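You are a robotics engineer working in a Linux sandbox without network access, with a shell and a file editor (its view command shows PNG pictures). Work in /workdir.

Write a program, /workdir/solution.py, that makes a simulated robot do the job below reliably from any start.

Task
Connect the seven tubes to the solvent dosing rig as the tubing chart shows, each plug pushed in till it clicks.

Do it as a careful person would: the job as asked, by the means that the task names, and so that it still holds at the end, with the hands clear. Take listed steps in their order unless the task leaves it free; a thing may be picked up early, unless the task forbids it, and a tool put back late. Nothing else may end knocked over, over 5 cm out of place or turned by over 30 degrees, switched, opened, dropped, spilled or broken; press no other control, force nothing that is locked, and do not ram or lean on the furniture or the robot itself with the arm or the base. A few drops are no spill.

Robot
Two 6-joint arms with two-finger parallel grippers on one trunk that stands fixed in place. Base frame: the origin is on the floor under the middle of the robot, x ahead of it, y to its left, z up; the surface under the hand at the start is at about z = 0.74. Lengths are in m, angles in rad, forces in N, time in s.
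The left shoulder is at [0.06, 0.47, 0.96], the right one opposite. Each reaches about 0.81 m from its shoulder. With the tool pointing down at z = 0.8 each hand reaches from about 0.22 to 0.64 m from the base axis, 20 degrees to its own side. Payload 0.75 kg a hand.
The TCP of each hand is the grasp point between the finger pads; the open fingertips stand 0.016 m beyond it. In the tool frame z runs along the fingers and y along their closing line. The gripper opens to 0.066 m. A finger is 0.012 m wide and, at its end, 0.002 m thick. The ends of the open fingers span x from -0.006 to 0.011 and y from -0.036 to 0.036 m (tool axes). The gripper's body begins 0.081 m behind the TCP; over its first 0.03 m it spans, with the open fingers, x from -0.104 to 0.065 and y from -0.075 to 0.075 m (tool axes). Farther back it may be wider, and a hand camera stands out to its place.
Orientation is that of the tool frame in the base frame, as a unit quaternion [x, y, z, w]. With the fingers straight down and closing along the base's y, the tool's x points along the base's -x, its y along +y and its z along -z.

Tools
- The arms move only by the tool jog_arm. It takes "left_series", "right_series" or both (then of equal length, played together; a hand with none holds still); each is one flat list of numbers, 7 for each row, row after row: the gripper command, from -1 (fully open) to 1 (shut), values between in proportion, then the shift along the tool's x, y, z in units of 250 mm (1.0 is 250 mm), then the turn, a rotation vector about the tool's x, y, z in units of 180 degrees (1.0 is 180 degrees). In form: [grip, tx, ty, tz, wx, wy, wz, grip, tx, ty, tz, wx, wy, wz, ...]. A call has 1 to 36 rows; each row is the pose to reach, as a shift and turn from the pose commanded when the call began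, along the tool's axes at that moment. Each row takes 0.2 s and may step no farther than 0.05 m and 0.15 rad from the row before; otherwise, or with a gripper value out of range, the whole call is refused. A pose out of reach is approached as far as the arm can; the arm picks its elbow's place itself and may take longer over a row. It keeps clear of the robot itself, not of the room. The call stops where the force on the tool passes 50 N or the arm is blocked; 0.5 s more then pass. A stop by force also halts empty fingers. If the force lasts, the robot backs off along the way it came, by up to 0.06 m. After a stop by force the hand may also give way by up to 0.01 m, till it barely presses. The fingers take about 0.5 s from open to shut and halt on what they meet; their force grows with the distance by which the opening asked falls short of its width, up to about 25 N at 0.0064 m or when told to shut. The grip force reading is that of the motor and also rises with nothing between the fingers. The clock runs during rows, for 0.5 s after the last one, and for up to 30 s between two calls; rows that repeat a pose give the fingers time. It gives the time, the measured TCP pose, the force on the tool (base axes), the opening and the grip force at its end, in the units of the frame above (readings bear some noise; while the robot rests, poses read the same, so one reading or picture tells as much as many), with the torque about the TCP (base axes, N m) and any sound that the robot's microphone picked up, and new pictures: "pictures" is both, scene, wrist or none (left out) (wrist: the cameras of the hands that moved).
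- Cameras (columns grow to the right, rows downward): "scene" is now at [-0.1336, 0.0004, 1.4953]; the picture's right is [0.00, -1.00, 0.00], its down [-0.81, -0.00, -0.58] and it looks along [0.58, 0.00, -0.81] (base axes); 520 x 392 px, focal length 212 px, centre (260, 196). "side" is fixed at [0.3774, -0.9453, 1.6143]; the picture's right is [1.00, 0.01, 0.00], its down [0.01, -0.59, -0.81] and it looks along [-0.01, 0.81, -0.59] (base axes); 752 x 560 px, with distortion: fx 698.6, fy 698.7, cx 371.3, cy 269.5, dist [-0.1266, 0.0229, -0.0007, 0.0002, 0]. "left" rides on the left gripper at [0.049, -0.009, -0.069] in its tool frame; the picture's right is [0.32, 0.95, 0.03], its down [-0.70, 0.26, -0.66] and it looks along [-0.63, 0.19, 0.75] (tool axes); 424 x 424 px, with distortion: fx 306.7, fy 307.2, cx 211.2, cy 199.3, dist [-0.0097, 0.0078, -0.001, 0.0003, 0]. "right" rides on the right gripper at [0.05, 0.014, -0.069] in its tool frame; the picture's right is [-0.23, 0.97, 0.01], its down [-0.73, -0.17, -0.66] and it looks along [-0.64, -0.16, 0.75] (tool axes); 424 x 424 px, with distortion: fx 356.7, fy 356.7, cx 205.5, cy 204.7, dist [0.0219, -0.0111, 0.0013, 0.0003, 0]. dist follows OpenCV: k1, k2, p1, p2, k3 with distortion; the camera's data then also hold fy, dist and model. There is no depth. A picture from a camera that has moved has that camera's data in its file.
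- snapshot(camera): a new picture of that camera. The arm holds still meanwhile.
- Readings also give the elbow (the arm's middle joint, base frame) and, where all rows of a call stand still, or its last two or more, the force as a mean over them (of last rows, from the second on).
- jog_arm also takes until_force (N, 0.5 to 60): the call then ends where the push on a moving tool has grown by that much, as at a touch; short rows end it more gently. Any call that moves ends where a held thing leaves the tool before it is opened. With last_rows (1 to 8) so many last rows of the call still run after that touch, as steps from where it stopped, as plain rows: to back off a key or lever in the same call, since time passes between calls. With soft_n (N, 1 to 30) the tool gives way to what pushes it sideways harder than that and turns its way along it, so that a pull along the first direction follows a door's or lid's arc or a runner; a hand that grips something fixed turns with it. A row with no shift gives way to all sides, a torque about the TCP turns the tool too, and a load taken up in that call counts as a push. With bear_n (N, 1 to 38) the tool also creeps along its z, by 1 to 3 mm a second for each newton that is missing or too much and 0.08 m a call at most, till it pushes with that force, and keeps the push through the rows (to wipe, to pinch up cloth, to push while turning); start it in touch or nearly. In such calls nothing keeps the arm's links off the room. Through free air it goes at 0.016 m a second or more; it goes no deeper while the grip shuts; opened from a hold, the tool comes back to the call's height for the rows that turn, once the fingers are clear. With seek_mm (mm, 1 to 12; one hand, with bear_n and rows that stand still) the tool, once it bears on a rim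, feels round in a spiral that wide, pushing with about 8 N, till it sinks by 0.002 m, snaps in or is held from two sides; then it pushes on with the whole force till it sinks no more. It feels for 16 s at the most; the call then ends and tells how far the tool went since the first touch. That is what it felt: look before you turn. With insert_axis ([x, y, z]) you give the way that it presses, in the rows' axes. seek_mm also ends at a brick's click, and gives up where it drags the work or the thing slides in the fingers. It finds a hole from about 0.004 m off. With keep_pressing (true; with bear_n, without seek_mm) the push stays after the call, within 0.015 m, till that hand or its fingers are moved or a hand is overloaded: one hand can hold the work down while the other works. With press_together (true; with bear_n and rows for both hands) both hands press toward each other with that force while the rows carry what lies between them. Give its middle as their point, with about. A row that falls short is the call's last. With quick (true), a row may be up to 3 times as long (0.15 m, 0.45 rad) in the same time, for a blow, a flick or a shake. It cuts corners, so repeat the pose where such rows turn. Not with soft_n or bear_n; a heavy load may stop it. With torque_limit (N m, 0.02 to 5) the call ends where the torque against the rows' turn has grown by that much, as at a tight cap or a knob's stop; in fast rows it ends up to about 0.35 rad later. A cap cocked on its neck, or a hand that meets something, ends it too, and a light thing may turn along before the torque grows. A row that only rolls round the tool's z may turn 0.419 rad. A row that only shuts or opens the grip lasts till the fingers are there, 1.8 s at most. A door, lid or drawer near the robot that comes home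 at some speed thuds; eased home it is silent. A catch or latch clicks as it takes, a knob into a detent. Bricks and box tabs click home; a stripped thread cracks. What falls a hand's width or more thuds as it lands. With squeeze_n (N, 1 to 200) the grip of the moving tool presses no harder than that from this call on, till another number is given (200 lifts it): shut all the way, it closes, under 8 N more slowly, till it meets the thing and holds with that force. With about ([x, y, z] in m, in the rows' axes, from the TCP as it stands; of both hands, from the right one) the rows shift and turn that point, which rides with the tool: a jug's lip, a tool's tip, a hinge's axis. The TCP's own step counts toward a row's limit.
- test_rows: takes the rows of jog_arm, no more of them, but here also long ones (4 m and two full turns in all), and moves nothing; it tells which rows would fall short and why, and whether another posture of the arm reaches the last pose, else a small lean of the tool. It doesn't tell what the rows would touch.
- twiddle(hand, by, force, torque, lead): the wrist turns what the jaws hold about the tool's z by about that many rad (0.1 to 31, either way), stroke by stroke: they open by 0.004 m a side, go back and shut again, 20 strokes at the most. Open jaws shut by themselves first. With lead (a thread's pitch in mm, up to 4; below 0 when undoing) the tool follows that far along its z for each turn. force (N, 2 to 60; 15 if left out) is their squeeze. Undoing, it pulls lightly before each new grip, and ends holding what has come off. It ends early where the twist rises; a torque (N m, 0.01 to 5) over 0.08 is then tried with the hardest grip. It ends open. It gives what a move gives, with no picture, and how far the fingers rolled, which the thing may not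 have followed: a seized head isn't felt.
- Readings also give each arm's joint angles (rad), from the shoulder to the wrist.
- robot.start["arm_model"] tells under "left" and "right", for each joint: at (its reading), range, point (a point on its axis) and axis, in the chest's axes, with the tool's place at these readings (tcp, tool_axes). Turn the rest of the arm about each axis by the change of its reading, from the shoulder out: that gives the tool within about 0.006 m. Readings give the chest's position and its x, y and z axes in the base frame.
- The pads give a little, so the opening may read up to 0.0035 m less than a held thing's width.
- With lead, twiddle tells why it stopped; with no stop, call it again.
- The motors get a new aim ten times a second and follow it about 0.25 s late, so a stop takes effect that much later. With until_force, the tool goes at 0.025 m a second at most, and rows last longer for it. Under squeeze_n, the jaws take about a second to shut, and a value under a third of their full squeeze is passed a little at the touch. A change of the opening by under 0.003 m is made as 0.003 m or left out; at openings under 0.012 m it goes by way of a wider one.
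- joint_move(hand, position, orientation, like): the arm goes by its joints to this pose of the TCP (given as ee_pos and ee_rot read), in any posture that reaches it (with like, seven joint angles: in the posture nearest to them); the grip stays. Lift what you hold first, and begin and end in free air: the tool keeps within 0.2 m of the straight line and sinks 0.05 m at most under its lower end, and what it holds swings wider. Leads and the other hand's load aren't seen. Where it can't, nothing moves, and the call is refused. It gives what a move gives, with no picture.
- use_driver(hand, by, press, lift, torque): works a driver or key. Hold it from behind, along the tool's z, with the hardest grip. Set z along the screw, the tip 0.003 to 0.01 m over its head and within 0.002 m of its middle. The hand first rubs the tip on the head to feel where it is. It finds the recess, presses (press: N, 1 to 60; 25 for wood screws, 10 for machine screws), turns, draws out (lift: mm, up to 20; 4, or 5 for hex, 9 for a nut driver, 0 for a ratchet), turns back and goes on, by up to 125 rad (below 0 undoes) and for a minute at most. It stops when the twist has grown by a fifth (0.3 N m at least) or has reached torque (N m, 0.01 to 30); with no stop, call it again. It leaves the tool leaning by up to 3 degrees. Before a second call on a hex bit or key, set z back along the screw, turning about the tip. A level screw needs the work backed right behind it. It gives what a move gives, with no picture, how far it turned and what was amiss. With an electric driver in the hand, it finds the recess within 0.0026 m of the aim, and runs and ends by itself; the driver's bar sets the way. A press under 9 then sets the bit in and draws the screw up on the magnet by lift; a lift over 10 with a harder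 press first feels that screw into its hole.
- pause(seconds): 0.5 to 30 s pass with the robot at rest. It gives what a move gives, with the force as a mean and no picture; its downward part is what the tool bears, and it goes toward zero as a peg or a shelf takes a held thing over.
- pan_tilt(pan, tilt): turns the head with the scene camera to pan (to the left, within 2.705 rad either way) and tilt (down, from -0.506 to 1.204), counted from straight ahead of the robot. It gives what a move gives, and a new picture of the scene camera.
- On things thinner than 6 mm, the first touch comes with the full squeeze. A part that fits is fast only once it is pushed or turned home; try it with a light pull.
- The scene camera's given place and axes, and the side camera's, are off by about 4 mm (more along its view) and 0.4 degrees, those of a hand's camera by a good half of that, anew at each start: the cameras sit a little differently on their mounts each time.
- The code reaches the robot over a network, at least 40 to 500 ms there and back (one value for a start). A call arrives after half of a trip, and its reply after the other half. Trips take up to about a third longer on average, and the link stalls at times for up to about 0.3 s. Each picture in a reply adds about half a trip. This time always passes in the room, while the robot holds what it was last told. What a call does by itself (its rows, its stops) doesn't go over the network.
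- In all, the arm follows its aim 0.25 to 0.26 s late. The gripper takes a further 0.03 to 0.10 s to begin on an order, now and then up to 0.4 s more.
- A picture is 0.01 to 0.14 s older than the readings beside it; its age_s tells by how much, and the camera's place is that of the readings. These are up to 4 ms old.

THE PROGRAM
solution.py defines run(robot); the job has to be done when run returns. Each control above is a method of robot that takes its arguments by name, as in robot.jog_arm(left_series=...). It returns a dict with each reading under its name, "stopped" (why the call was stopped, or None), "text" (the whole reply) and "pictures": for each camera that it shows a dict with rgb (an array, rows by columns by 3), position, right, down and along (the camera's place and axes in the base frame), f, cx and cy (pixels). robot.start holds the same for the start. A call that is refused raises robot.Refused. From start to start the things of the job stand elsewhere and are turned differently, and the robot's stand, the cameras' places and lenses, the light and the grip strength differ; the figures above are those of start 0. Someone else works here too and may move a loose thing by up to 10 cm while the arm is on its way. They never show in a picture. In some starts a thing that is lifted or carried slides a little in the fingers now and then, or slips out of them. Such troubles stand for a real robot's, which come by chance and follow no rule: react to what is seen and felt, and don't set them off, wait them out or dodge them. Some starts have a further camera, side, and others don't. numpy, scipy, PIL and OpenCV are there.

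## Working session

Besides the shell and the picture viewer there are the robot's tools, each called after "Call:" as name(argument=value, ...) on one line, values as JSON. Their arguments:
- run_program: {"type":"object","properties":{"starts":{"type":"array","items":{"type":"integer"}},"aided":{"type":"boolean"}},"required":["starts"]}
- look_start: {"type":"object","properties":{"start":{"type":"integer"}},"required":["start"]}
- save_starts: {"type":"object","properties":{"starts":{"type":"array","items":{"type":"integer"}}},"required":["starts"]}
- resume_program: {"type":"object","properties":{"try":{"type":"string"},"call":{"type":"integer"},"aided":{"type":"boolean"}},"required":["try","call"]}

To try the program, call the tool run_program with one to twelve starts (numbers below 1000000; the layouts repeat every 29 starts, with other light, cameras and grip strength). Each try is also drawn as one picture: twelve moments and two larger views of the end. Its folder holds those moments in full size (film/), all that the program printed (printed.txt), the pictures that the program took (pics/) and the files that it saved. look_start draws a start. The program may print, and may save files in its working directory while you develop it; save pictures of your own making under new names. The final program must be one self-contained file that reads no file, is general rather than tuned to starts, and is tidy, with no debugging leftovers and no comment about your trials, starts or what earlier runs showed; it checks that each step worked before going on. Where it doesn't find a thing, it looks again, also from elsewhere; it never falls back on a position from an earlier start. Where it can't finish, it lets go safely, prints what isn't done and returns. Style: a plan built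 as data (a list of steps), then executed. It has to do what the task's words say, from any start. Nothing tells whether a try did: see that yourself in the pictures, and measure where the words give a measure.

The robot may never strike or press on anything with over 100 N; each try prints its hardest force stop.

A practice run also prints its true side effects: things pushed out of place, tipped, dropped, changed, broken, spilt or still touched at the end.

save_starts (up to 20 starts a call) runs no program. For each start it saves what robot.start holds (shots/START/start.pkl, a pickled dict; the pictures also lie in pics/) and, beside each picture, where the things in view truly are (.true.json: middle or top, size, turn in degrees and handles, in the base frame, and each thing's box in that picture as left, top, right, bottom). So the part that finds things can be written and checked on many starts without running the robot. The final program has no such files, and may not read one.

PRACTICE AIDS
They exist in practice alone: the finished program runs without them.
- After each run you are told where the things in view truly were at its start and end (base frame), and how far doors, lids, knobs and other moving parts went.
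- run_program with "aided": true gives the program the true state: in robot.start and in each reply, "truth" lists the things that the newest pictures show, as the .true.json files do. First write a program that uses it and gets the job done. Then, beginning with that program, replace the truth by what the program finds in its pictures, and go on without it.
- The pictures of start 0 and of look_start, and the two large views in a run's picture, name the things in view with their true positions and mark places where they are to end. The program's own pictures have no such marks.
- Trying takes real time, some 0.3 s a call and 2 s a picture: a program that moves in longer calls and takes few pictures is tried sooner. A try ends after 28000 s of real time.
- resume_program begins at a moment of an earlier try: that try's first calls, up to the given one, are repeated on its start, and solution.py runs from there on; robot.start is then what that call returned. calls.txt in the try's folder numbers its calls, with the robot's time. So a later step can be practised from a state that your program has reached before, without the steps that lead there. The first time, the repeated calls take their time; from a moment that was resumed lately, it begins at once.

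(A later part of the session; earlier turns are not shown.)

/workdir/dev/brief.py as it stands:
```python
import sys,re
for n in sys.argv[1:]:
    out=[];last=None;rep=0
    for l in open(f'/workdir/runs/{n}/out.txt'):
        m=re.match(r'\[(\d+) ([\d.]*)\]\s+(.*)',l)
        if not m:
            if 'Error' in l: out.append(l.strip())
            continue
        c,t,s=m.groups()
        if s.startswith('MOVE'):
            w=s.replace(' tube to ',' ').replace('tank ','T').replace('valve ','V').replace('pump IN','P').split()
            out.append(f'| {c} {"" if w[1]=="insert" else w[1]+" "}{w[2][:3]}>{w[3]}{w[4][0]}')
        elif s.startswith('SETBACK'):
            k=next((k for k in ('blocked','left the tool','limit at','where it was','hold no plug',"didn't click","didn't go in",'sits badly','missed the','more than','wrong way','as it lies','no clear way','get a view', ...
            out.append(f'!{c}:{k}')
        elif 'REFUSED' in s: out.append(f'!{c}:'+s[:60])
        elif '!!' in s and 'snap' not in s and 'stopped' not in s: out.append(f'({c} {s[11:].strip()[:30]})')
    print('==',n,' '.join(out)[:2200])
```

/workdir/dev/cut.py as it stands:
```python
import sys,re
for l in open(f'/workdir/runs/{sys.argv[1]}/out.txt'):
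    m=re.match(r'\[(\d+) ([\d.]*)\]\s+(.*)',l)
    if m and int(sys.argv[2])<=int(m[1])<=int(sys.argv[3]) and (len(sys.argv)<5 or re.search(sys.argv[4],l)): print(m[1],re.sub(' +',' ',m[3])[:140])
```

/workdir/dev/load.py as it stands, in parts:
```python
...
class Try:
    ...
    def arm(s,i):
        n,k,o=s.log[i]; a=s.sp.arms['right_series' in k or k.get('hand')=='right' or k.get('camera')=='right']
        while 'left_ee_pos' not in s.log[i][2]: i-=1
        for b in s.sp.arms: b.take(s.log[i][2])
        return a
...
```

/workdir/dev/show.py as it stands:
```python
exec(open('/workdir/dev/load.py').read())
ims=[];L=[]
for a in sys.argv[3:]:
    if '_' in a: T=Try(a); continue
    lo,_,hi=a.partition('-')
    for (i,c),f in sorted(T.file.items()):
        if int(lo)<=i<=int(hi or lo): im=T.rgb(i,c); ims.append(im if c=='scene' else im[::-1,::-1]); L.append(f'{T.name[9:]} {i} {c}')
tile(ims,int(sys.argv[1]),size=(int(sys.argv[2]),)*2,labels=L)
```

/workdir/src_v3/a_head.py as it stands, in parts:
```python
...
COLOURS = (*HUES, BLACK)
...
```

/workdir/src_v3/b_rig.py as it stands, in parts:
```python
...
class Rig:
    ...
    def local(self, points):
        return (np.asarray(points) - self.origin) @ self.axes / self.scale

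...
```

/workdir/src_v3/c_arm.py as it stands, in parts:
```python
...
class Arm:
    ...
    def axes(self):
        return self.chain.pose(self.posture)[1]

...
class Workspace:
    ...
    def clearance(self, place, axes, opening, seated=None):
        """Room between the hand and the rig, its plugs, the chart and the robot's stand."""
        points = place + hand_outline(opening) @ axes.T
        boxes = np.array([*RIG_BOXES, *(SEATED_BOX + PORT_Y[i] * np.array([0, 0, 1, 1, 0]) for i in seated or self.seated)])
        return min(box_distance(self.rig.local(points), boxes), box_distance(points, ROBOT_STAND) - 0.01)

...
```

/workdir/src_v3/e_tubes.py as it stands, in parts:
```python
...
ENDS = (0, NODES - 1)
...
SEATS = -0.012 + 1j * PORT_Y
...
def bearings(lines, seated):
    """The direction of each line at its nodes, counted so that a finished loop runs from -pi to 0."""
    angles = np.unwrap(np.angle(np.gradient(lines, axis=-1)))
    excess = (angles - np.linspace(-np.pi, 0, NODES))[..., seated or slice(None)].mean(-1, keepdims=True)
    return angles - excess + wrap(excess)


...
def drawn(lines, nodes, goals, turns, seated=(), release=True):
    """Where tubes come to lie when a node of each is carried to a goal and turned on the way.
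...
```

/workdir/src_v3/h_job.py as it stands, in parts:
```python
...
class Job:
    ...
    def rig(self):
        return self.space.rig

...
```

View /workdir/v/b.png

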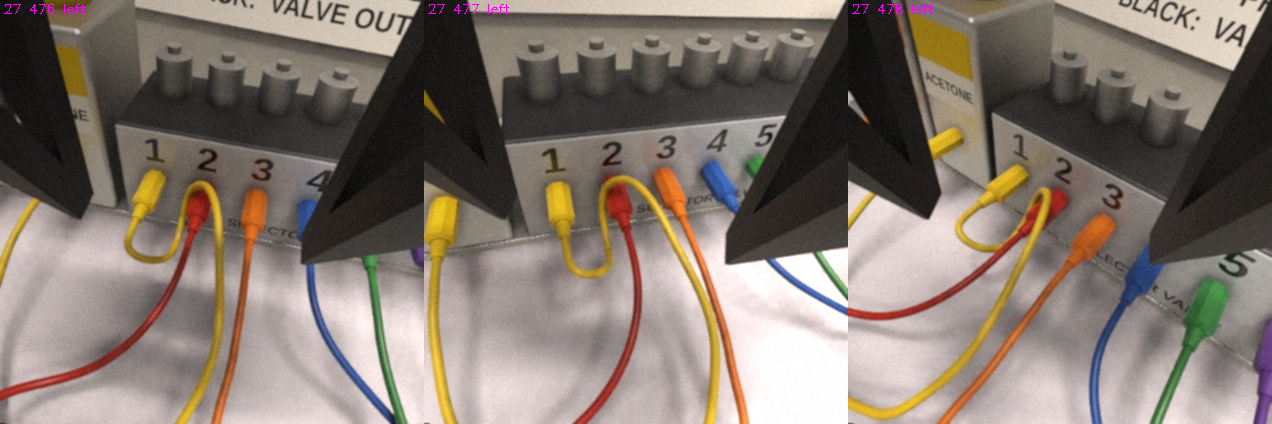

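View /workdir/v/a.png

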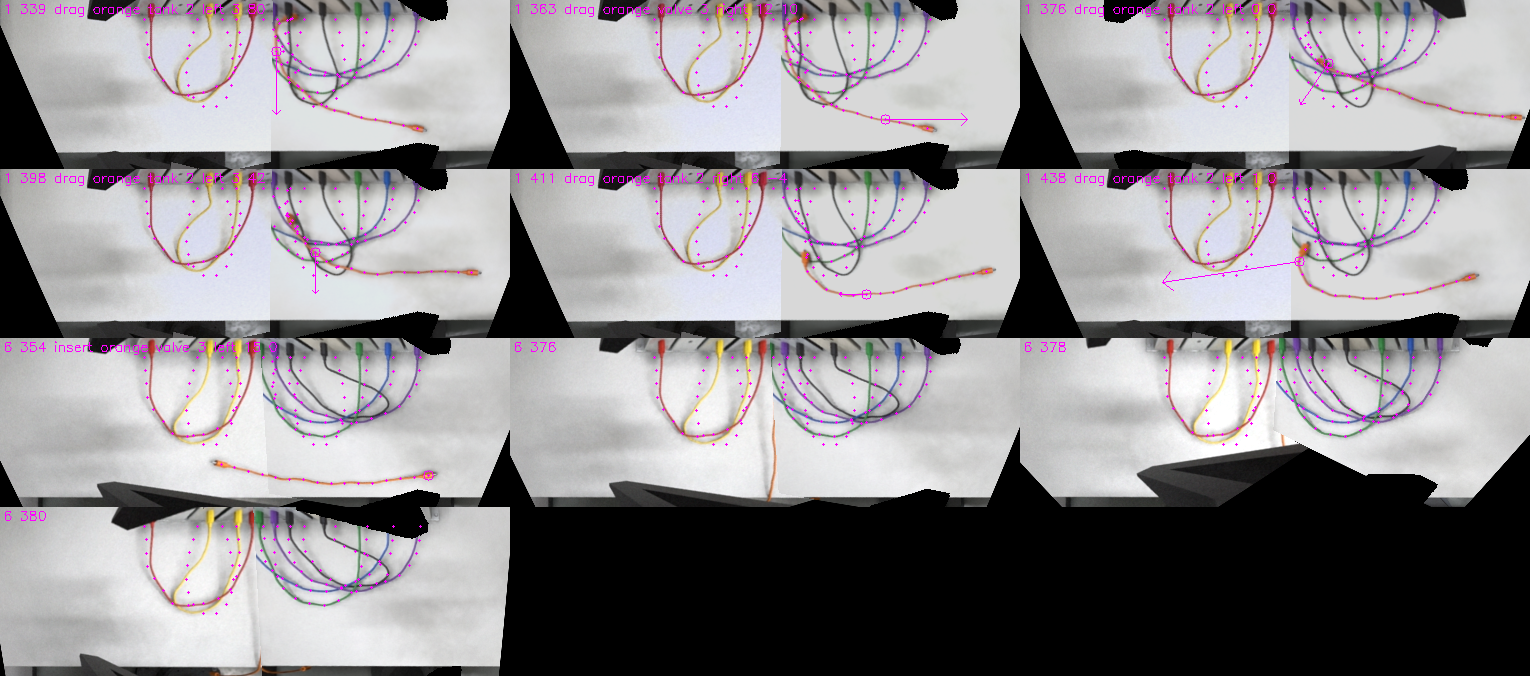

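```bash
cd /workdir; python3 dev/top.py 4 2.8 013_start1 24 238-339 013_start7 24 131-204 306-516; grep -a plan runs/013_start6/out.txt | tail -3;  grep -a plan runs/013_start7/out.txt | cut -c1-150
```

```text
[311 777.9] plan red15:0.06 ora15:0.14
[333 828.4] plan red0:0.00 ora15:0.14
[354 880.5] plan ora15:0.14
[24 66.2] plan yel*0:0.76 red*0:0.78 blu*0:1.31 pur15:0.09 gre*0:0.36 bla*15:0.57
[37 108.2] plan yel*15:0.66 red*0:0.58 blu*0:0.50 pur15:0.09 gre*0:0.36 bla*15:0.57
[50 155.3] plan yel15:0.09 red*0:0.58 blu*0:0.50 pur15:0.08 gre*0:0.36 bla*15:0.57
[70 216.1] plan yel0:0.10 red*0:0.58 blu*0:0.50 pur15:0.09 gre*0:0.36 bla*15:0.57
[92 280.8] plan red*0:0.58 blu*0:0.50 gre*0:0.37 pur15:0.07 bla*15:0.58
[107 322.4] plan red15:0.46 blu0:0.10 gre*0:0.37 pur15:0.07 bla*15:0.58
[131 400.0] plan red0:0.00 blu0:0.10 gre*0:0.37 bla*0:1.10 pur15:0.07
[143 445.5] plan red0:0.00 blu0:0.10 pur15:0.09 bla*0:1.28 gre*0:0.37
[156 485.1] plan red0:0.00 bla*15:0.94 blu0:0.10 pur15:0.10 gre*0:0.37
[178 549.4] plan bla*15:0.95 blu0:0.10 pur15:0.09 gre*0:0.37
[191 592.9] plan bla*0:1.65 blu0:0.10 gre*0:0.37 pur15:0.07
[204 633.1] plan blu0:0.10 gre*0:0.40 pur15:0.16 bla*15:1.17
[217 672.9] plan blu0:0.10 pur15:0.09 gre*0:0.38 bla0:0.10
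[239 736.1] plan blu15:0.00 pur15:0.09 gre*0:0.37 bla0:0.10
[259 795.8] plan pur15:0.09 gre*0:0.38 bla0:0.10
[284 875.8] plan pur0:0.05 gre*0:0.37 ora*0:0.50 bla0:0.10
[306 945.0] plan gre*0:0.37 bla*15:1.26
[320 987.5] plan gre*0:0.37
[335 1038.5] plan gre0:0.55 ora15:0.17 bla*15:1.08
[348 1076.2] plan ora15:0.38 bla*0:1.28 gre15:0.07
[363 1125.8] plan gre*0:2.24 bla*0:1.64 ora15:0.15
[375 1170.0] plan gre*15:0.62 bla*0:1.74
[388 1206.0] plan ora15:0.28 bla0:0.62 gre*0:0.84
[410 1268.6] plan bla0:0.62 gre*0:0.83
[432 1333.3] plan bla15:0.00 ora*0:0.45 gre*0:0.73
[454 1394.7] plan ora*0:1.06 gre*0:0.84
[467 1432.5] plan ora*0:0.63 gre*0:0.84
[480 1470.3] plan gre*0:0.84
[493 1502.3] plan gre0:0.46
[516 1562.8] plan gre15:0.50
```

View /workdir/v/a.png

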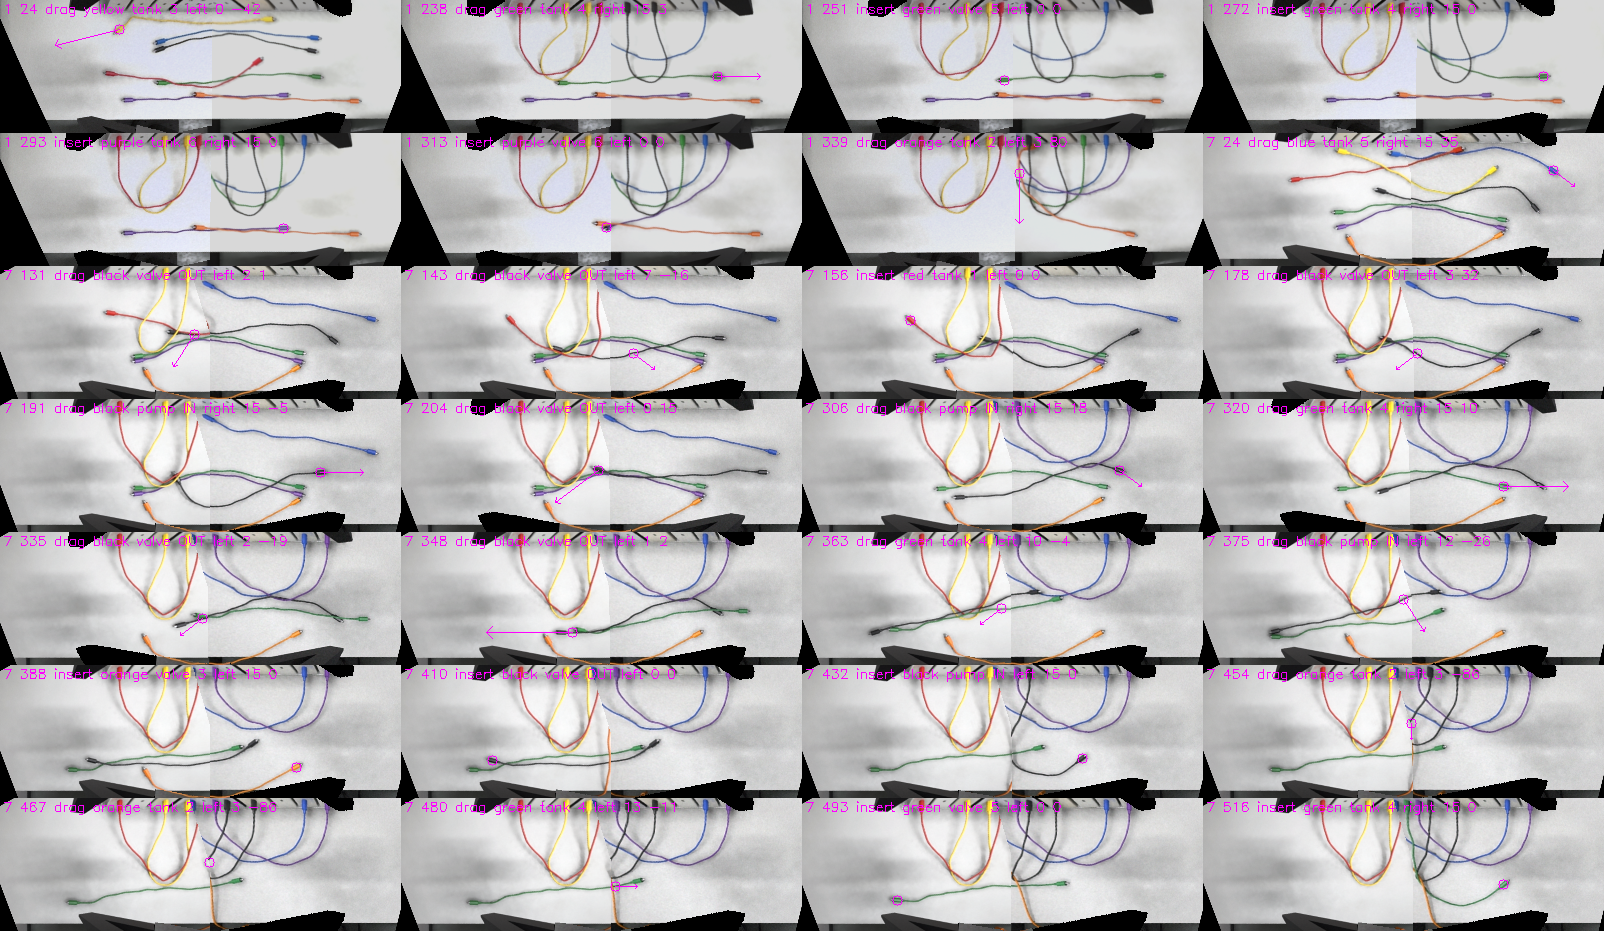

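```bash
cd /workdir; cat > /tmp/e.py <<'E'
exec(open('/workdir/dev/load.py').read())
for d in sorted(glob.glob('runs/01[123]_*/log.pkl')):
    T=Try(d.split('/')[1]); S=[n for n in T.notes if n[1]=='survey']
    edge=np.median([float(l.split()[-1]) for l in T.out if 'survey' in l])
    for a,b in zip(S,S[1:]):
        mv=[l.split() for l in T.out if l.startswith(f'[{a[0]} ') and 'MOVE insert' in l]
        if not mv: continue
        w=mv[0]; c=w[4]; end=int(w[10]); pc=[dict(zip('roygbpk',COLOURS))[x] for x in 'royyrobgpkkgbp']; ports=dict(zip(ENDS,[i for i,x in enumerate(pc) if x==c]))
        if set(ports.values())&a[2]['seated'] or ports[end] not in b[2]['seated']: continue
        L=a[2]['lines'][c]; seat=SEATS[ports[end]]
        push=(seat-L[end]).imag*np.sign((L[15-end]-L[end]).imag)
        turns=-bearings(L[None],[])[:,end]-np.pi*(end==0)
        P=drawn(L[None],np.array([end]),seat,turns,release=False)[0]; M=b[2]['lines'].get(c)
        if push>0.04: print(T.name,a[0],c,'push %.2f before %.2f pred %.2f'%(push,L.real.min()-edge,P.real.min()-edge),'seen', None if M is None else '%.2f'%(M.real.min()-edge), 'far end', np.round(P[15-end],2), None if M is None else np.round(M[15-end],2))
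E
python3 /tmp/e.py; python3 dev/cut.py 013_start1 313 337 | cut -c1-140; python3 dev/show.py 4 380 013_start1 315 322 323 324 341 378 396 440 2>&1 | tail -1
```

```text
012_start0 102 yellow push 0.07 before 0.17 pred 0.18 seen 0.18 far end (-0.12-0.18j) (-0.12-0.17j)
012_start0 221 black push 0.10 before 0.17 pred 0.16 seen 0.16 far end (-0.12-0.42j) (-0.12-0.41j)
012_start0 275 green push 0.07 before 0.11 pred 0.14 seen 0.12 far end (-0.14-0.36j) (-0.15-0.33j)
012_start23 605 yellow push 0.34 before 0.13 pred 0.10 seen 0.13 far end (-0.18+0.15j) (-0.16+0.25j)
012_start27 345 yellow push 0.05 before 0.17 pred 0.17 seen 0.16 far end (-0.09+0.51j) (-0.1+0.5j)
012_start27 411 blue push 0.15 before 0.09 pred 0.11 seen 0.11 far end (-0.16+0.08j) (-0.16+0.06j)
012_start4 196 black push 0.21 before 0.11 pred 0.09 seen 0.09 far end (-0.17+0.11j) (-0.17+0.13j)
012_start4 303 green push 0.09 before 0.12 pred 0.14 seen 0.11 far end (-0.14-0.35j) (-0.15-0.33j)
012_start4 350 blue push 0.11 before 0.21 pred 0.18 seen 0.17 far end (-0.12-0.35j) (-0.11-0.32j)
012_start4 395 yellow push 0.12 before 0.13 pred 0.17 seen 0.16 far end (-0.11+0.5j) (-0.11+0.49j)
013_start1 37 yellow push 0.09 before 0.20 pred 0.18 seen 0.17 far end (-0.09+0.5j) (-0.1+0.47j)
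013_start1 141 black push 0.07 before 0.19 pred 0.19 seen 0.17 far end (-0.11-0.44j) (-0.11-0.41j)
013_start1 251 green push 0.04 before 0.11 pred 0.12 seen 0.12 far end (-0.18-0.35j) (-0.18-0.33j)
013_start12 24 black push 0.22 before 0.15 pred 0.13 seen 0.15 far end (-0.16-0.3j) (-0.14-0.36j)
013_start12 77 green push 0.09 before 0.08 pred 0.10 seen 0.11 far end (-0.21+0.17j) (-0.21+0.16j)
013_start12 135 blue push 0.06 before 0.13 pred 0.14 seen 0.14 far end (-0.19+0.14j) (-0.19+0.14j)
013_start12 195 yellow push 0.06 before 0.15 pred 0.15 seen 0.14 far end (-0.17+0.52j) (-0.16+0.5j)
013_start12 330 purple push 0.24 before 0.04 pred 0.06 seen 0.07 far end (-0.23-0.27j) (-0.23-0.3j)
013_start15 174 black push 0.35 before 0.14 pred 0.09 seen 0.09 far end (-0.07-0.02j) (-0.05+0.04j)
013_start15 291 green push 0.05 before 0.12 pred 0.14 seen 0.13 far end (-0.16-0.36j) (-0.16-0.34j)
013_start15 394 orange push 0.21 before 0.06 pred 0.08 seen 0.07 far end (-0.19+0.34j) (-0.19+0.36j)
013_start23 89 yellow push 0.33 before 0.13 pred 0.09 seen 0.14 far end (-0.14+0.1j) (-0.15+0.1j)
013_start23 522 purple push 0.04 before 0.07 pred 0.07 seen 0.07 far end (-0.24-0.36j) (-0.23-0.36j)
013_start26 201 black push 0.09 before 0.17 pred 0.16 seen 0.16 far end (-0.14-0.43j) (-0.13-0.41j)
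013_start27 56 black push 0.10 before 0.11 pred 0.11 seen 0.11 far end (-0.14+0.2j) (-0.14+0.2j)
013_start27 104 green push 0.10 before 0.10 pred 0.10 seen 0.09 far end (-0.2+0.15j) (-0.2+0.14j)
013_start27 287 red push 0.28 before 0.11 pred 0.11 seen 0.10 far end (-0.18+0.13j) (-0.2+0.12j)
013_start27 349 orange push 0.08 before 0.07 pred 0.08 seen 0.07 far end (-0.23+0.42j) (-0.23+0.39j)
013_start3 48 black push 0.29 before 0.18 pred 0.11 seen 0.17 far end (-0.13+0.08j) (-0.13+0.08j)
013_start3 107 blue push 0.10 before 0.16 pred 0.11 seen 0.15 far end (-0.1-0.29j) (-0.11-0.3j)
013_start3 150 green push 0.09 before 0.09 pred 0.11 seen 0.10 far end (-0.2+0.17j) (-0.21+0.17j)
013_start4 66 yellow push 0.29 before 0.18 pred 0.12 seen None far end (-0.11+0j) None
013_start4 168 black push 0.13 before 0.16 pred 0.18 seen 0.14 far end (-0.13-0.41j) (-0.12-0.37j)
013_start4 256 green push 0.07 before 0.10 pred 0.13 seen 0.14 far end (-0.15-0.36j) (-0.15-0.36j)
013_start6 151 purple push 0.29 before 0.08 pred 0.07 seen 0.04 far end (-0.25-0.24j) (-0.25-0.28j)
013_start6 193 green push 0.15 before 0.10 pred 0.10 seen 0.09 far end (-0.22-0.32j) (-0.22-0.32j)
013_start6 253 yellow push 0.06 before 0.14 pred 0.18 seen 0.17 far end (-0.13+0.53j) (-0.14+0.51j)
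013_start6 311 red push 0.09 before 0.07 pred 0.08 seen 0.09 far end (-0.24+0.46j) (-0.23+0.45j)
013_start6 354 orange push 0.39 before 0.03 pred 0.02 seen None far end (-0.24+0.16j) None
013_start7 50 yellow push 0.17 before 0.18 pred 0.14 seen 0.14 far end (-0.11+0.45j) (-0.11+0.46j)
013_start7 107 red push 0.22 before 0.17 pred 0.12 seen 0.16 far end (-0.1+0.3j) (-0.1+0.31j)
013_start7 388 orange push 0.28 before 0.01 pred 0.04 seen None far end (-0.27+0.26j) None
013_start7 410 black push 0.41 before 0.07 pred 0.05 seen 0.04 far end (-0.18-0.1j) (-0.23-0.16j)
013_start7 493 green push 0.34 before 0.06 pred 0.08 seen 0.05 far end (-0.2-0.18j) (-0.21-0.22j)
013_start9 107 green push 0.08 before 0.18 pred 0.18 seen 0.17 far end (-0.12-0.36j) (-0.12-0.35j)
013_start9 261 orange push 0.07 before 0.09 pred 0.12 seen 0.12 far end (-0.18+0.42j) (-0.18+0.4j)
013_start9 319 red push 0.07 before 0.11 pred 0.10 seen 0.08 far end (-0.2+0.47j) (-0.2+0.41j)
313 survey 0 2 red45 ora43 yel44 gre45 blu42 pur44 bla43 -0.302
313 plan pur0:0.27 ora*0:0.39
313 MOVE insert purple tube to valve 6 left 0 (-0.232+0.045j) 0 0
315 close purple [ 1.7 -4. 0. ] 2 match 0.82 crowd 0.77
318 lowered [-1.4 -0. -0.2] [ 0.2 0.2 -0. ] [-3.1, 1.5, 6.2]
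319 gripped purple table 1.0 mid [-0.6 1.3 14.9] pitch 29.8 gap 0.0121 25.9
321 held purple [-0.7 0.2] pitch 31.5 score 0.9 0.0119
323 lined [-2.8 1.1 8.4]
324 probe [0. 9.] False [ 1.3 -3.2 8.9] [-6.7, -0.1, 0.4] 0.0117
325 lined [-5.4 8.1 -5.4]
326 lined [-0.3 5.5 0.4]
327 lined [-4. -4. 1.7]
328 probe [0. 0.] False [ 1.2 -4.4 -0.3] [-7.4, 3.7, 0.2] 0.0117
329 lined [-3.4 -3.9 4.9]
330 lined [-6. -3.6 2.8]
331 lined [-5.1 -2.9 2.1]
332 probe [0. 2.] False [3.7 0.2 2.3] [-7.3, 3.7, 1.5] 0.0119
333 push 13 [6.1 0.2 2.7] [-13.5, 2.6, 0.5] 0.0119
334 !! jog_arm snap
334 push 19 [10. 0.7 2.2] [-18.1, 2.5, -0.6] 0.0117
335 slack [9.9 0.1 1.8]
```

View /workdir/v/a.png

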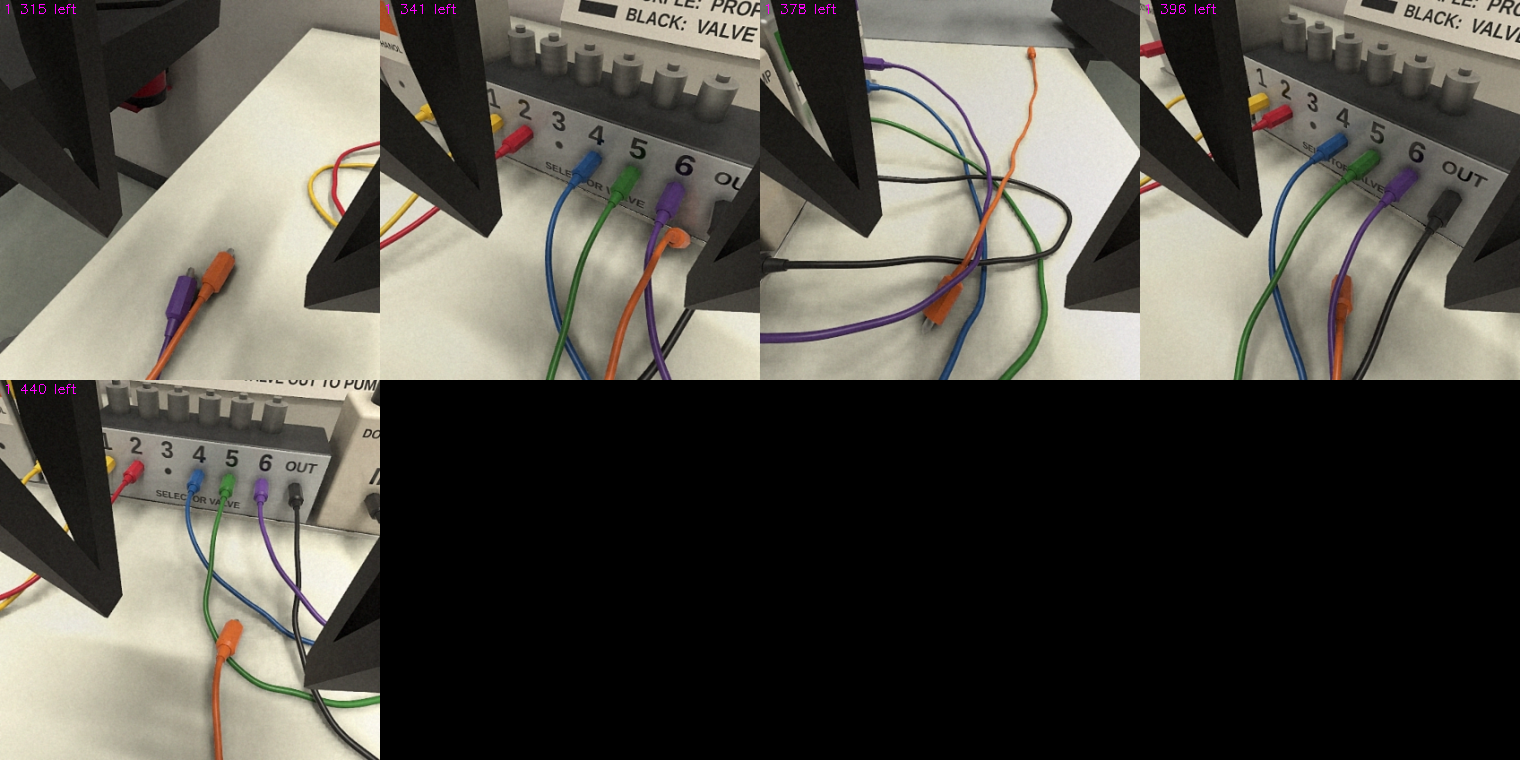

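```bash
cd /workdir; ls -la --time-style=full-iso runs/013_start2 runs/013_start2/pics | tail -12 | cut -c24-; ls -la --time-style=full-iso runs/013_start{1,2,3}/out.txt | cut -c24-; cat runs/013_start2/printed.txt; cat > /tmp/c.py <<'E'
import glob,re
for d in sorted(glob.glob('runs/01[23]_*/out.txt')):
    t=open(d,errors='ignore').read()
    for b in t.split('MOVE ')[1:]:
        m=re.search(r'\[(\d+) [\d.]+\] close.*match (\S+) crowd (\S+)',b)
        if b.startswith('insert') and m and float(m[3])>0.2:
            g=re.search(r'gripped.*gap (\S+)',b); s=re.search(r'SETBACK (.*)',b); h=re.search(r'held \w+ (.*)',b)
            print(d[5:-8],m[1],b.split()[1],'match',m[2],'crowd',m[3],g and g[1],h and h[1],'lined',b.count('lined'),s and s[1])
E
python3 /tmp/c.py; grep -ah "gripped" runs/013*/out.txt | awk '{print $(NF-1)}' | sort | uniq -c | tr '\n' ' '; grep -a " cal " runs/013*/out.txt | awk 'NR%2==0' | sed 's/.*start//' | cut -c1-110
```

```text
t    279 1970-01-01 00:00:00.000000000 +0000 132_right.json
t 232567 1970-01-01 00:00:00.000000000 +0000 132_right.png
t    278 1970-01-01 00:00:00.000000000 +0000 138_right.json
t 233974 1970-01-01 00:00:00.000000000 +0000 138_right.png
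t    277 1970-01-01 00:00:00.000000000 +0000 152_right.json
t 249123 1970-01-01 00:00:00.000000000 +0000 152_right.png
t    274 1970-01-01 00:00:00.000000000 +0000 153_left.json
t 199547 1970-01-01 00:00:00.000000000 +0000 153_left.png
t    278 1970-01-01 00:00:00.000000000 +0000 156_left.json
t 208589 1970-01-01 00:00:00.000000000 +0000 156_left.png
t    275 1970-01-01 00:00:00.000000000 +0000 162_left.json
t 191222 1970-01-01 00:00:00.000000000 +0000 162_left.png
t 18012 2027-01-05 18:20:00.945704903 +0000 runs/013_start1/out.txt
t  4932 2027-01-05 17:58:30.213650462 +0000 runs/013_start2/out.txt
t 15667 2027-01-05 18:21:41.853709159 +0000 runs/013_start3/out.txt
012_start0 182 red match 0.94 crowd 0.84 0.0115 None lined 8 None
012_start0 383 purple match 0.79 crowd 0.46 0.0115 None lined 4 None
012_start23 288 yellow match 0.95 crowd 0.42 0.0114 None lined 18 yellow the pin didn't find the hole
012_start23 648 yellow match 0.93 crowd 0.95 0.0114 None lined 5 yellow the plug didn't click
012_start27 174 blue match 0.69 crowd 0.57 0.0132 None lined 15 blue the pin didn't find the hole
012_start27 488 blue match 0.9 crowd 0.41 0.0132 None lined 5 blue the plug didn't click
012_start4 305 green match 0.83 crowd 0.25 0.0112 None lined 4 None
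012_start4 463 purple match 0.57 crowd 0.59 0.0116 None lined 18 purple the pin didn't find the hole
013_start1 39 yellow match 0.91 crowd 0.54 0.0121 [0.7 0.8] pitch 31.7 score 1.08 0.0121 lined 4 None
013_start1 295 purple match 0.88 crowd 0.59 0.0117 [ 1.3 -0.4] pitch 26.9 score 1.21 0.0117 lined 2 None
013_start1 315 purple match 0.82 crowd 0.77 0.0121 [-0.7  0.2] pitch 31.5 score 0.9 0.0119 lined 7 None
013_start12 355 purple match 0.89 crowd 0.52 0.0109 [ 1.3 -0.4] pitch 30.0 score 1.24 0.0109 lined 2 None
013_start15 59 yellow match 0.94 crowd 0.42 0.0118 [-0.1 -0.4] pitch 31.6 score 1.19 0.0118 lined 3 None
013_start23 110 yellow match 0.76 crowd 1.9 0.0128 None lined 0 yellow the fingers hold more than the plug
013_start23 142 yellow match 0.95 crowd 0.38 0.0116 [-0.7 -1.2] pitch 31.5 score 1.24 0.0116 lined 2 None
013_start23 232 orange match 0.94 crowd 0.23 0.0114 [-3.3  1.2] pitch 30.3 score 1.25 0.0114 lined 4 None
013_start23 366 blue match 0.79 crowd 1.0 0.0112 [ 2.  -1.2] pitch 31.1 score 1.18 0.0112 lined 4 None
013_start23 443 green match 0.83 crowd 0.86 0.0114 [ 2.7 -0.4] pitch 31.7 score 1.11 0.0114 lined 3 None
013_start26 84 yellow match 0.94 crowd 0.64 0.0113 [ 0.7 -1.4] pitch 30.3 score 1.22 0.0113 lined 4 None
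013_start27 130 green match 0.83 crowd 0.26 0.0117 [ 1.4 -2. ] pitch 31.5 score 1.09 0.0114 lined 4 None
013_start27 212 yellow match 0.89 crowd 0.47 0.0117 [-2.7 -1.4] pitch 30.4 score 1.19 0.0117 lined 4 None
013_start27 311 red match 0.93 crowd 0.62 0.0114 [-0.6 -2. ] pitch 29.3 score 1.21 0.0114 lined 4 None
013_start9 54 black match 0.83 crowd 1.38 0.0117 [ 2. -3.] pitch 34.1 score 1.14 0.0117 lined 2 None
013_start9 74 black match 0.87 crowd 0.83 0.012 [-1.9 -1.8] pitch 33.6 score 1.02 0.0117 lined 3 None
013_start9 219 yellow match 0.95 crowd 0.87 0.0117 [-0.1 -2.2] pitch 31.4 score 1.31 0.0114 lined 4 None
013_start9 263 orange match 0.95 crowd 0.32 0.0114 [-1.9 -2. ] pitch 28.9 score 1.32 0.0114 lined 2 None
      3 0.0      14 0.0108      11 0.0109      24 0.011       2 0.0111      22 0.0112      10 0.0113      24 0.0114       4 0.0115       2 0.0116      20 0.0117      13 0.0118       2 0.0119       2 0.012       2 0.0121       1 0.0122       1 0.0125       1 0.0128 1/out.txt:[21 48.0] cal [7, 6, 7, 2, 3, 8, 4, 3, 9] 4 [ 0.5623  0.0802  0.7937 -0.101   1.0481] [ 2.1  0.  -0.
12/out.txt:[21 45.4] cal [9, 7, 6, 2, 3, 8, 4, 3, 6] 4 [0.5613 0.1546 0.7802 0.0211 0.9941] [ 0.4 -0.2  0.1 -0
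15/out.txt:[21 45.0] cal [5, 7, 8, 2, 4, 8, 5, 4, 6] 4 [ 0.5628  0.0866  0.777  -0.0771  1.0498] [-1.2 -0.1  0
2/out.txt:[21 50.3] cal [6, 6, 6, 2, 4, 6, 4, 2, 5] 4 [ 0.5304  0.1308  0.7901 -0.0107  1.055 ] [-0.1  0.2 -0.
23/out.txt:[21 48.0] cal [4, 7, 8, 2, 3, 8, 4, 3, 7] 4 [0.5598 0.1395 0.7961 0.0129 1.0332] [-0.3 -0.2 -0.2  0
26/out.txt:[21 43.2] cal [7, 6, 8, 2, 4, 8, 5, 4, 8] 4 [ 0.5699  0.0806  0.7866 -0.0915  1.0245] [-0.5  0.1 -0
27/out.txt:[21 48.1] cal [7, 7, 7, 2, 3, 8, 4, 3, 7] 4 [0.5464 0.1538 0.7761 0.0543 1.0406] [-0.6  0.4  0.1  1
3/out.txt:[21 43.8] cal [7, 7, 8, 2, 3, 8, 5, 4, 7] 4 [ 0.5131  0.0723  0.7758 -0.1231  0.9953] [ 0.7 -0.1 -0.
4/out.txt:[21 46.6] cal [7, 6, 8, 2, 2, 7, 4, 2, 7] 4 [ 0.5707  0.1149  0.7737 -0.0679  0.9995] [ 0.1 -0.   0.
6/out.txt:[21 44.5] cal [8, 6, 8, 2, 4, 7, 5, 5, 6] 4 [0.5409 0.1606 0.7735 0.0346 0.9925] [ 0.7 -0.4  0.7 -2.
7/out.txt:[21 53.9] cal [6, 8, 8, 3, 3, 7, 5, 4, 7] 4 [0.5671 0.1662 0.7831 0.0558 0.9894] [ 0.4  0.3 -1.1 -0.
9/out.txt:[21 51.5] cal [7, 6, 7, 2, 3, 8, 4, 3, 7] 4 [ 0.5188  0.1086  0.7761 -0.0543  1.0389] [ 0.5 -0.2  0.
```

View /workdir/runs/013_start2/film.png

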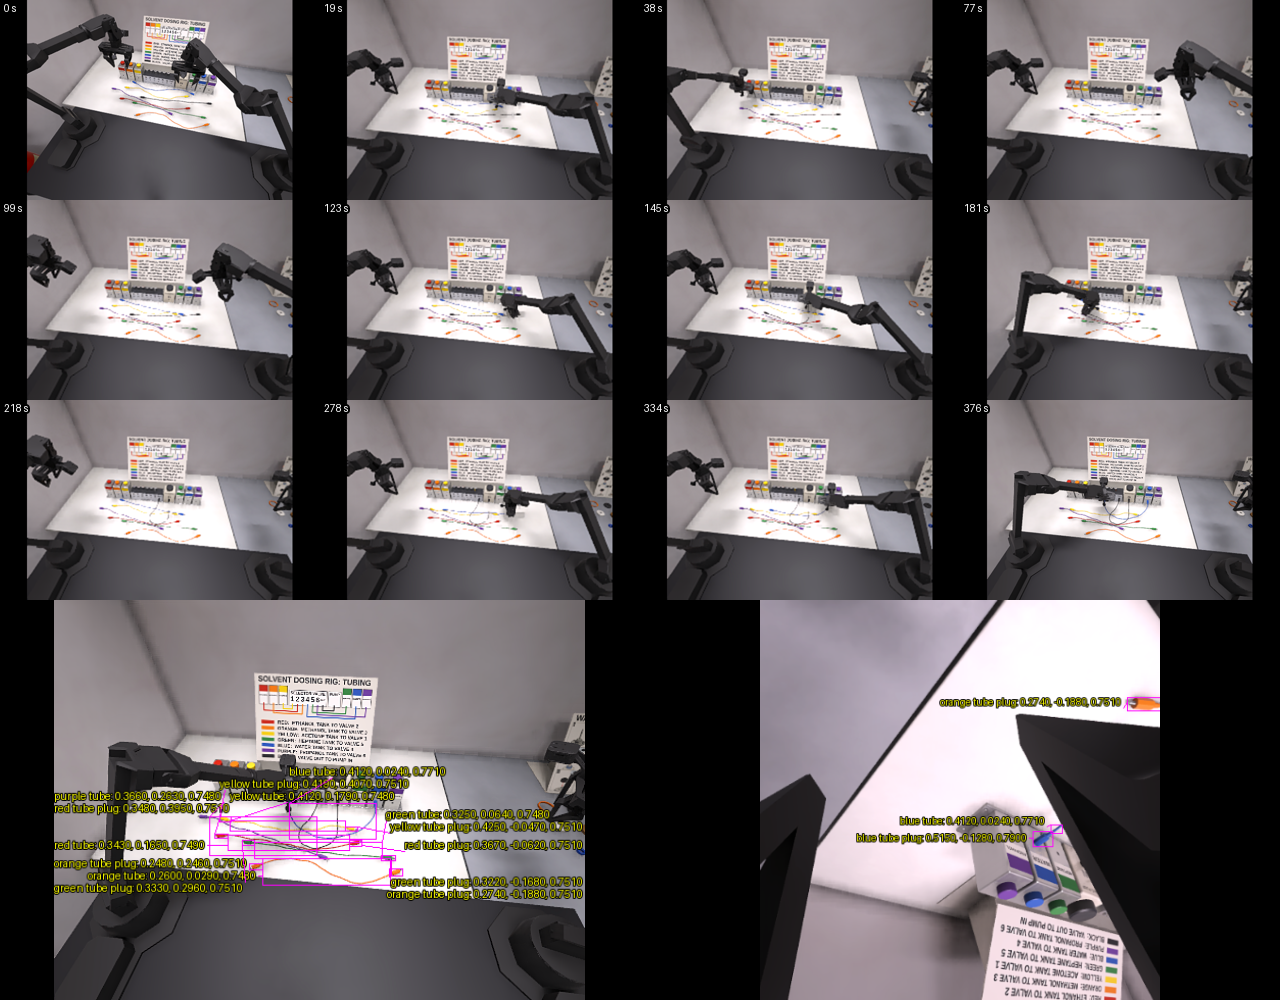

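```bash
cd /workdir; cat > /tmp/c.py <<'E'
exec(open('/workdir/dev/load.py').read())
import re
G=[]
for d in sorted(glob.glob('runs/013_*/log.pkl')):
    T=Try(d.split('/')[1]); t='\n'.join(T.out)
    for b in t.split('MOVE ')[1:]:
        m=re.search(r'\[(\d+) [\d.]+\] close.*match (\S+) crowd (\S+)',b); g=re.search(r'gripped.*gap (\S+)',b)
        if g and float(g[1])>0.005:
            G.append(float(g[1])*1e3/T.rig.scale)
            if G[-1]>11.35: print(T.name,m[1],m[2],m[3],round(G[-1],2),b.count('lined'))
print(np.percentile(G,[0,5,25,50,75,95]))
E
python3 /tmp/c.py; python3 dev/cut.py 013_start12 240 252 | cut -c1-150; python3 dev/cut.py 013_start27 376 386 | cut -c1-150;  python3 dev/brief.py 013_start{3,4,9,12,15,23,26,27}
```

```text
013_start1 39 0.91 0.54 11.54 4
013_start1 143 0.88 0.0 11.35 2
013_start1 315 0.82 0.77 11.54 7
013_start15 81 0.94 0.0 11.43 2
013_start15 176 0.95 0.0 11.91 2
013_start23 110 0.76 1.9 12.39 0
013_start26 246 0.88 0.0 11.62 4
013_start26 408 0.87 0.0 11.91 2
013_start3 369 0.95 0.0 11.55 2
013_start6 110 0.86 0.0 11.38 2
013_start6 276 0.96 0.0 11.38 4
013_start9 74 0.87 0.83 11.55 3
[10.84  10.915 10.964 11.052 11.219 11.488]
244 survey 0 3 red46 ora46 yel44 gre46 blu45 pur46 bla44 -0.322
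244 plan red*15:0.38 pur0:0.18 ora15:0.14
244 MOVE drag red tube to tank 1 left 0 (-0.077+0.33j) (-0.04+0.18j) 15
245 close red [-0.2 -0.3 0. ] 0 match 0.88 crowd 0.0
248 !! jog_arm stopped in row 2 (left hand): the force on the tool passed its limit at 59 N (the readings are from after the stop); the commande
248 SETBACK red the left arm was stopped: stopped in row 2 (left hand): the force on the tool passed its limit at 59 N (the readings are from af
377 close orange [-0.6 -0.5 0. ] 0 match 0.96 crowd 0.0
381 lowered [-0.6 -0. 2.2] [ 0. -0.3 0. ] [-5.5, -1.3, 17.9]
382 !! jog_arm stopped in row 1 (left hand): the force on the tool passed its limit at 50 N (the readings are from after the stop); the commande
382 SETBACK orange the left arm was stopped: stopped in row 1 (left hand): the force on the tool passed its limit at 50 N (the readings are from
== 013_start3 | 26 drag bla>Pr | 42 bla>VOUTl !43:where it was | 48 bla>Pr | 71 bla>VOUTl | 94 rake blu>V4l | 107 blu>V4l | 128 blu>T5r | 150 gre>T4r | 170 gre>V5l | 191 drag yel>T3l | 204 yel>V1l | 224 yel>T3l | 244 drag red>T1l | 258 drag red>T1l | 272 red>V2l | 293 red>T1l | 314 drag pur>V6l | 327 pur>T6r | 348 pur>V6l | 367 ora>T2l | 388 ora>V3l
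== 013_start4 | 24 drag bla>Pr | 37 drag blu>T5r | 50 drag yel>T3l | 66 yel>T3l | 91 red>T1l | 112 drag yel>V1l | 124 yel>V1l | 146 red>V2l | 168 bla>VOUTl | 189 bla>Pr | 212 blu>V4l | 234 blu>T5r | 256 gre>V5l | 278 gre>T4r | 301 pur>T6r | 322 pur>V6l | 343 ora>T2l | 364 ora>V3l
== 013_start9 | 24 drag ora>T2l | 38 drag bla>VOUTl | 52 bla>Pl | 72 bla>VOUTl | 94 drag ora>T2l | 107 gre>V5l | 127 gre>T4r | 147 blu>V4l !153:hold no plug | 157 rake blu>V4l | 167 rake blu>T5r | 176 blu>T5r | 196 blu>V4l | 217 yel>V1l | 239 yel>T3l | 261 ora>V3l | 282 ora>T2l | 305 drag red>T1l | 319 red>V2l | 342 red>T1l | 366 pur>T6r | 391 drag pur>V6l | 403 pur>V6l
== 013_start12 | 24 bla>VOUTl | 46 bla>Pr | 77 gre>T4r | 98 gre>V5l | 123 drag blu>V4l | 135 blu>T5r | 158 blu>V4l | 180 drag yel>T3l | 195 yel>V1l | 221 yel>T3l | 244 drag red>T1l !248:limit at | 254 drag red>T1l | 267 drag red>T1l | 283 red>V2l | 307 red>T1l | 330 pur>V6l | 353 pur>T6r | 375 ora>V3l !383:hold no plug | 387 ora>V3l !395:hold no plug | 399 drag ora>T2l | 413 ora>T2l | 435 ora>V3l
== 013_start15 | 26 rake blu>T5r | 35 drag yel>V1r | 48 rake yel>T3l | 57 yel>T3l | 80 yel>V1l | 102 drag red>V2r | 115 red>T1l | 139 red>V2l | 161 drag bla>Pr | 174 bla>Pr | 196 bla>VOUTl | 216 drag blu>T5r | 230 blu>V4l | 251 blu>T5r | 275 drag gre>T4r | 291 gre>V5l | 313 gre>T4r | 335 pur>T6r | 359 pur>V6l | 380 drag ora>T2l | 394 ora>V3l | 415 ora>T2l
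== 013_start23 | 24 rake blu>T5r !26:as it lies | 30 rake blu>T5r | 42 rake blu>V4l | 50 drag blu>V4l | 65 rake blu>T5r | 74 drag yel>T3l | 89 yel>T3l | 108 yel>V1l !116:more than | 122 drag yel>V1l | 137 yel>V1l !138:where it was | 140 yel>V1l | 160 red>T1l | 183 red>V2l | 206 ora>T2l | 230 ora>V3l | 253 drag pur>T6r | 267 drag blu>T5r | 280 drag bla>Pr | 293 bla>VOUTl | 317 drag bla>Pr | 331 drag bla>VOUTl | 343 bla>Pr | 364 blu>V4l | 386 blu>T5r | 410 drag gre>T4r | 426 drag gre>T4r | 442 gre>V5l | 463 drag pur>T6r | 478 gre>T4r | 509 drag pur>T6r | 522 pur>V6l | 544 pur>T6r
== 013_start26 | 24 rake bla>Pr | 34 rake blu>T5r | 44 rake yel>T3l | 54 drag bla>Pr | 69 drag yel>V1r | 82 yel>T3l | 104 yel>V1l | 126 drag bla>Pr | 140 drag blu>T5r | 153 red>T1l | 177 red>V2l | 201 bla>VOUTl | 221 bla>Pr !223:where it was | 227 bla>Pr !229:where it was | 231 drag bla>Pr | 244 bla>Pr | 267 rake blu>V4l | 276 blu>V4l | 300 blu>T5r | 324 drag gre>T4r | 337 gre>V5l | 363 gre>T4r | 385 pur>T6r | 406 pur>V6l | 432 ora>T2l | 454 ora>V3l
== 013_start27 | 27 rake yel>T3l | 40 drag yel>T3l | 56 bla>Pl | 79 bla>VOUTl | 104 gre>T4r | 129 gre>V5l | 152 rake blu>T5r | 163 blu>T5r | 187 blu>V4l | 211 yel>V1l | 235 yel>T3l | 260 drag red>V2l !266:missed the | 272 drag red>T1l | 287 red>T1l | 310 red>V2l | 335 drag ora>T2l | 349 ora>V3l | 375 ora>T2l !382:limit at | 388 drag ora>T2l | 404 ora>T2l | 427 pur>T6r | 450 pur>V6l (483 pop)
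```

```bash
cd /workdir; python3 dev/show.py 5 320 013_start12 245 377 383 389 395 013_start27 377 262 013_start9 149 013_start26 223 229 013_start3 43 013_start23 138 013_start15 176 182 013_start26 408 2>&1 | tail -1; python3 dev/cut.py 013_start12 375 399 | cut -c1-140; cat > /tmp/c.py <<'E'
exec(open('/workdir/dev/load.py').read())
for n,I in (('013_start12',range(245,251)),('013_start27',range(377,384))):
    T=Try(n)
    for i in I:
        a=T.arm(i); o=T.log[i][2]; print(i,len(T.log[i][1].get(a.name+'_series',[]))//7,np.round(T.rig.local(a.place)*1e3),np.round(a.axes[:,2]@T.rig.axes,2),np.round(a.axes[:,1]@T.rig.axes,2),o[a.name+'_wrist_force'],a.gap,round(T.sp.clearance(a.place,a.axes,a.gap)*1e3,1),np.round(a.q,2))
E
python3 /tmp/c.py
```

```text
375 survey 0 2 red46 ora47 yel44 gre49 blu48 pur47 bla44 -0.322
375 plan ora15:0.14
375 MOVE insert orange tube to valve 3 left 15 (-0.235-0.336j) 0 0
377 close orange [ 2.5 -6. 0. ] 2 match 0.93 crowd 0.0
382 lowered [1.5 1.6 5.1] [-0.4 -0.3 -0.2] [-1.9, 3.0, 4.7]
383 gripped orange table 0.2 mid [ 1.2 -1.9 14.4] pitch 44.9 gap 0.0 25.5
383 SETBACK orange the fingers hold no plug
387 survey 0 2 red46 ora46 yel44 gre46 blu45 pur47 bla44 -0.324
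387 plan ora15:0.14
387 MOVE insert orange tube to valve 3 left 15 (-0.255-0.335j) 0 0
389 close orange [ 2.1 -4.7 0. ] 3 match 0.93 crowd 0.0
394 lowered [-0.5 2. 0.4] [ 0.1 0. -0.3] [-4.0, 8.3, 5.9]
395 gripped orange table 0.1 mid [ 0.3 -1.5 14.7] pitch 39.7 gap 0.0 25.3
395 SETBACK orange the fingers hold no plug
399 survey 0 2 red46 ora47 yel44 gre50 blu45 pur47 bla44 -0.322
399 plan ora*0:0.39
399 MOVE drag orange tube to tank 2 left 0 (-0.294+0.13j) (0.04+0.12j) -5
245 14 [-76. 360.  67.] [-0.01 -0.08 -1.  ] [ 0.96 -0.26  0.01] [-3.9, -0.4, 1.3] 0.066 35.3 [ 0.13  0.41  1.74 -0.08  0.96  1.98]
246 2 [-74. 336.  28.] [-0.05 -0.19 -0.98] [ 0.96 -0.26  0.  ] [-2.8, -0.2, 0.8] 0.0215 18.4 [ 0.12  0.52  1.73 -0.21  0.93  2.05]
247 4 [-77. 336.  -5.] [-0.06 -0.2  -0.98] [ 0.96 -0.28 -0.  ] [-16.3, 1.3, 9.6] 0.0215 11.0 [ 0.12  0.59  1.74 -0.23  0.86  2.1 ]
248 2 [-76. 338.  -6.] [-0.06 -0.2  -0.98] [ 0.95 -0.31  0.01] [-8.3, 0.3, 7.2] 0.0215 12.2 [ 0.13  0.59  1.74 -0.23  0.85  2.14]
249 2 [-76. 338.  -6.] [-0.06 -0.2  -0.98] [ 0.95 -0.31  0.01] [-5.2, 0.0, 3.9] 0.0215 12.2 [ 0.13  0.59  1.74 -0.23  0.85  2.13]
250 4 [-74. 338.  63.] [-0.04 -0.2  -0.98] [ 0.96 -0.29  0.01] [0.6, 0.4, -2.6] 0.0215 40.9 [ 0.13  0.45  1.71 -0.2   1.01  2.07]
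377 26 [-216.  364.   67.] [ 0.02  0.09 -1.  ] [-1.   -0.   -0.02] [0.7, 0.9, 1.5] 0.066 73.3 [ 0.14 -0.09  2.47  0.1   0.71 -1.61]
378 3 [-228.  384.   26.] [ 0.02  0.41 -0.91] [-1.   -0.01 -0.03] [0.6, 0.3, 1.1] 0.0225 38.5 [-0.05  0.1   2.56  0.73  0.62 -2.37]
379 4 [-229.  384.   -8.] [ 0.01  0.42 -0.91] [-1.   -0.   -0.01] [-1.4, 0.7, 1.9] 0.0225 29.2 [-0.05  0.26  2.56  0.89  0.53 -2.55]
380 4 [-233.  384.   -9.] [ 0.01  0.42 -0.91] [-1.    0.01 -0.  ] [-1.7, 0.2, 0.8] 0.0225 24.6 [-0.05  0.26  2.57  0.9   0.53 -2.56]
381 2 [-234.  384.  -24.] [ 0.    0.43 -0.9 ] [-1.  0. -0.] [-5.5, -1.3, 17.9] 0.0228 22.1 [-0.06  0.33  2.56  0.98  0.5  -2.66]
382 3 [-237.  384.  -24.] [-0.01  0.43 -0.9 ] [-1.    0.    0.01] [-1.3, -4.0, 8.1] 0.0114 19.9 [-0.07  0.33  2.57  0.97  0.51 -2.66]
383 1 [-235.  383.  -22.] [-0.    0.43 -0.9 ] [-1.  0.  0.] [-0.8, -0.3, -1.9] 0.0114 21.4 [-0.07  0.32  2.56  0.97  0.51 -2.66]
```

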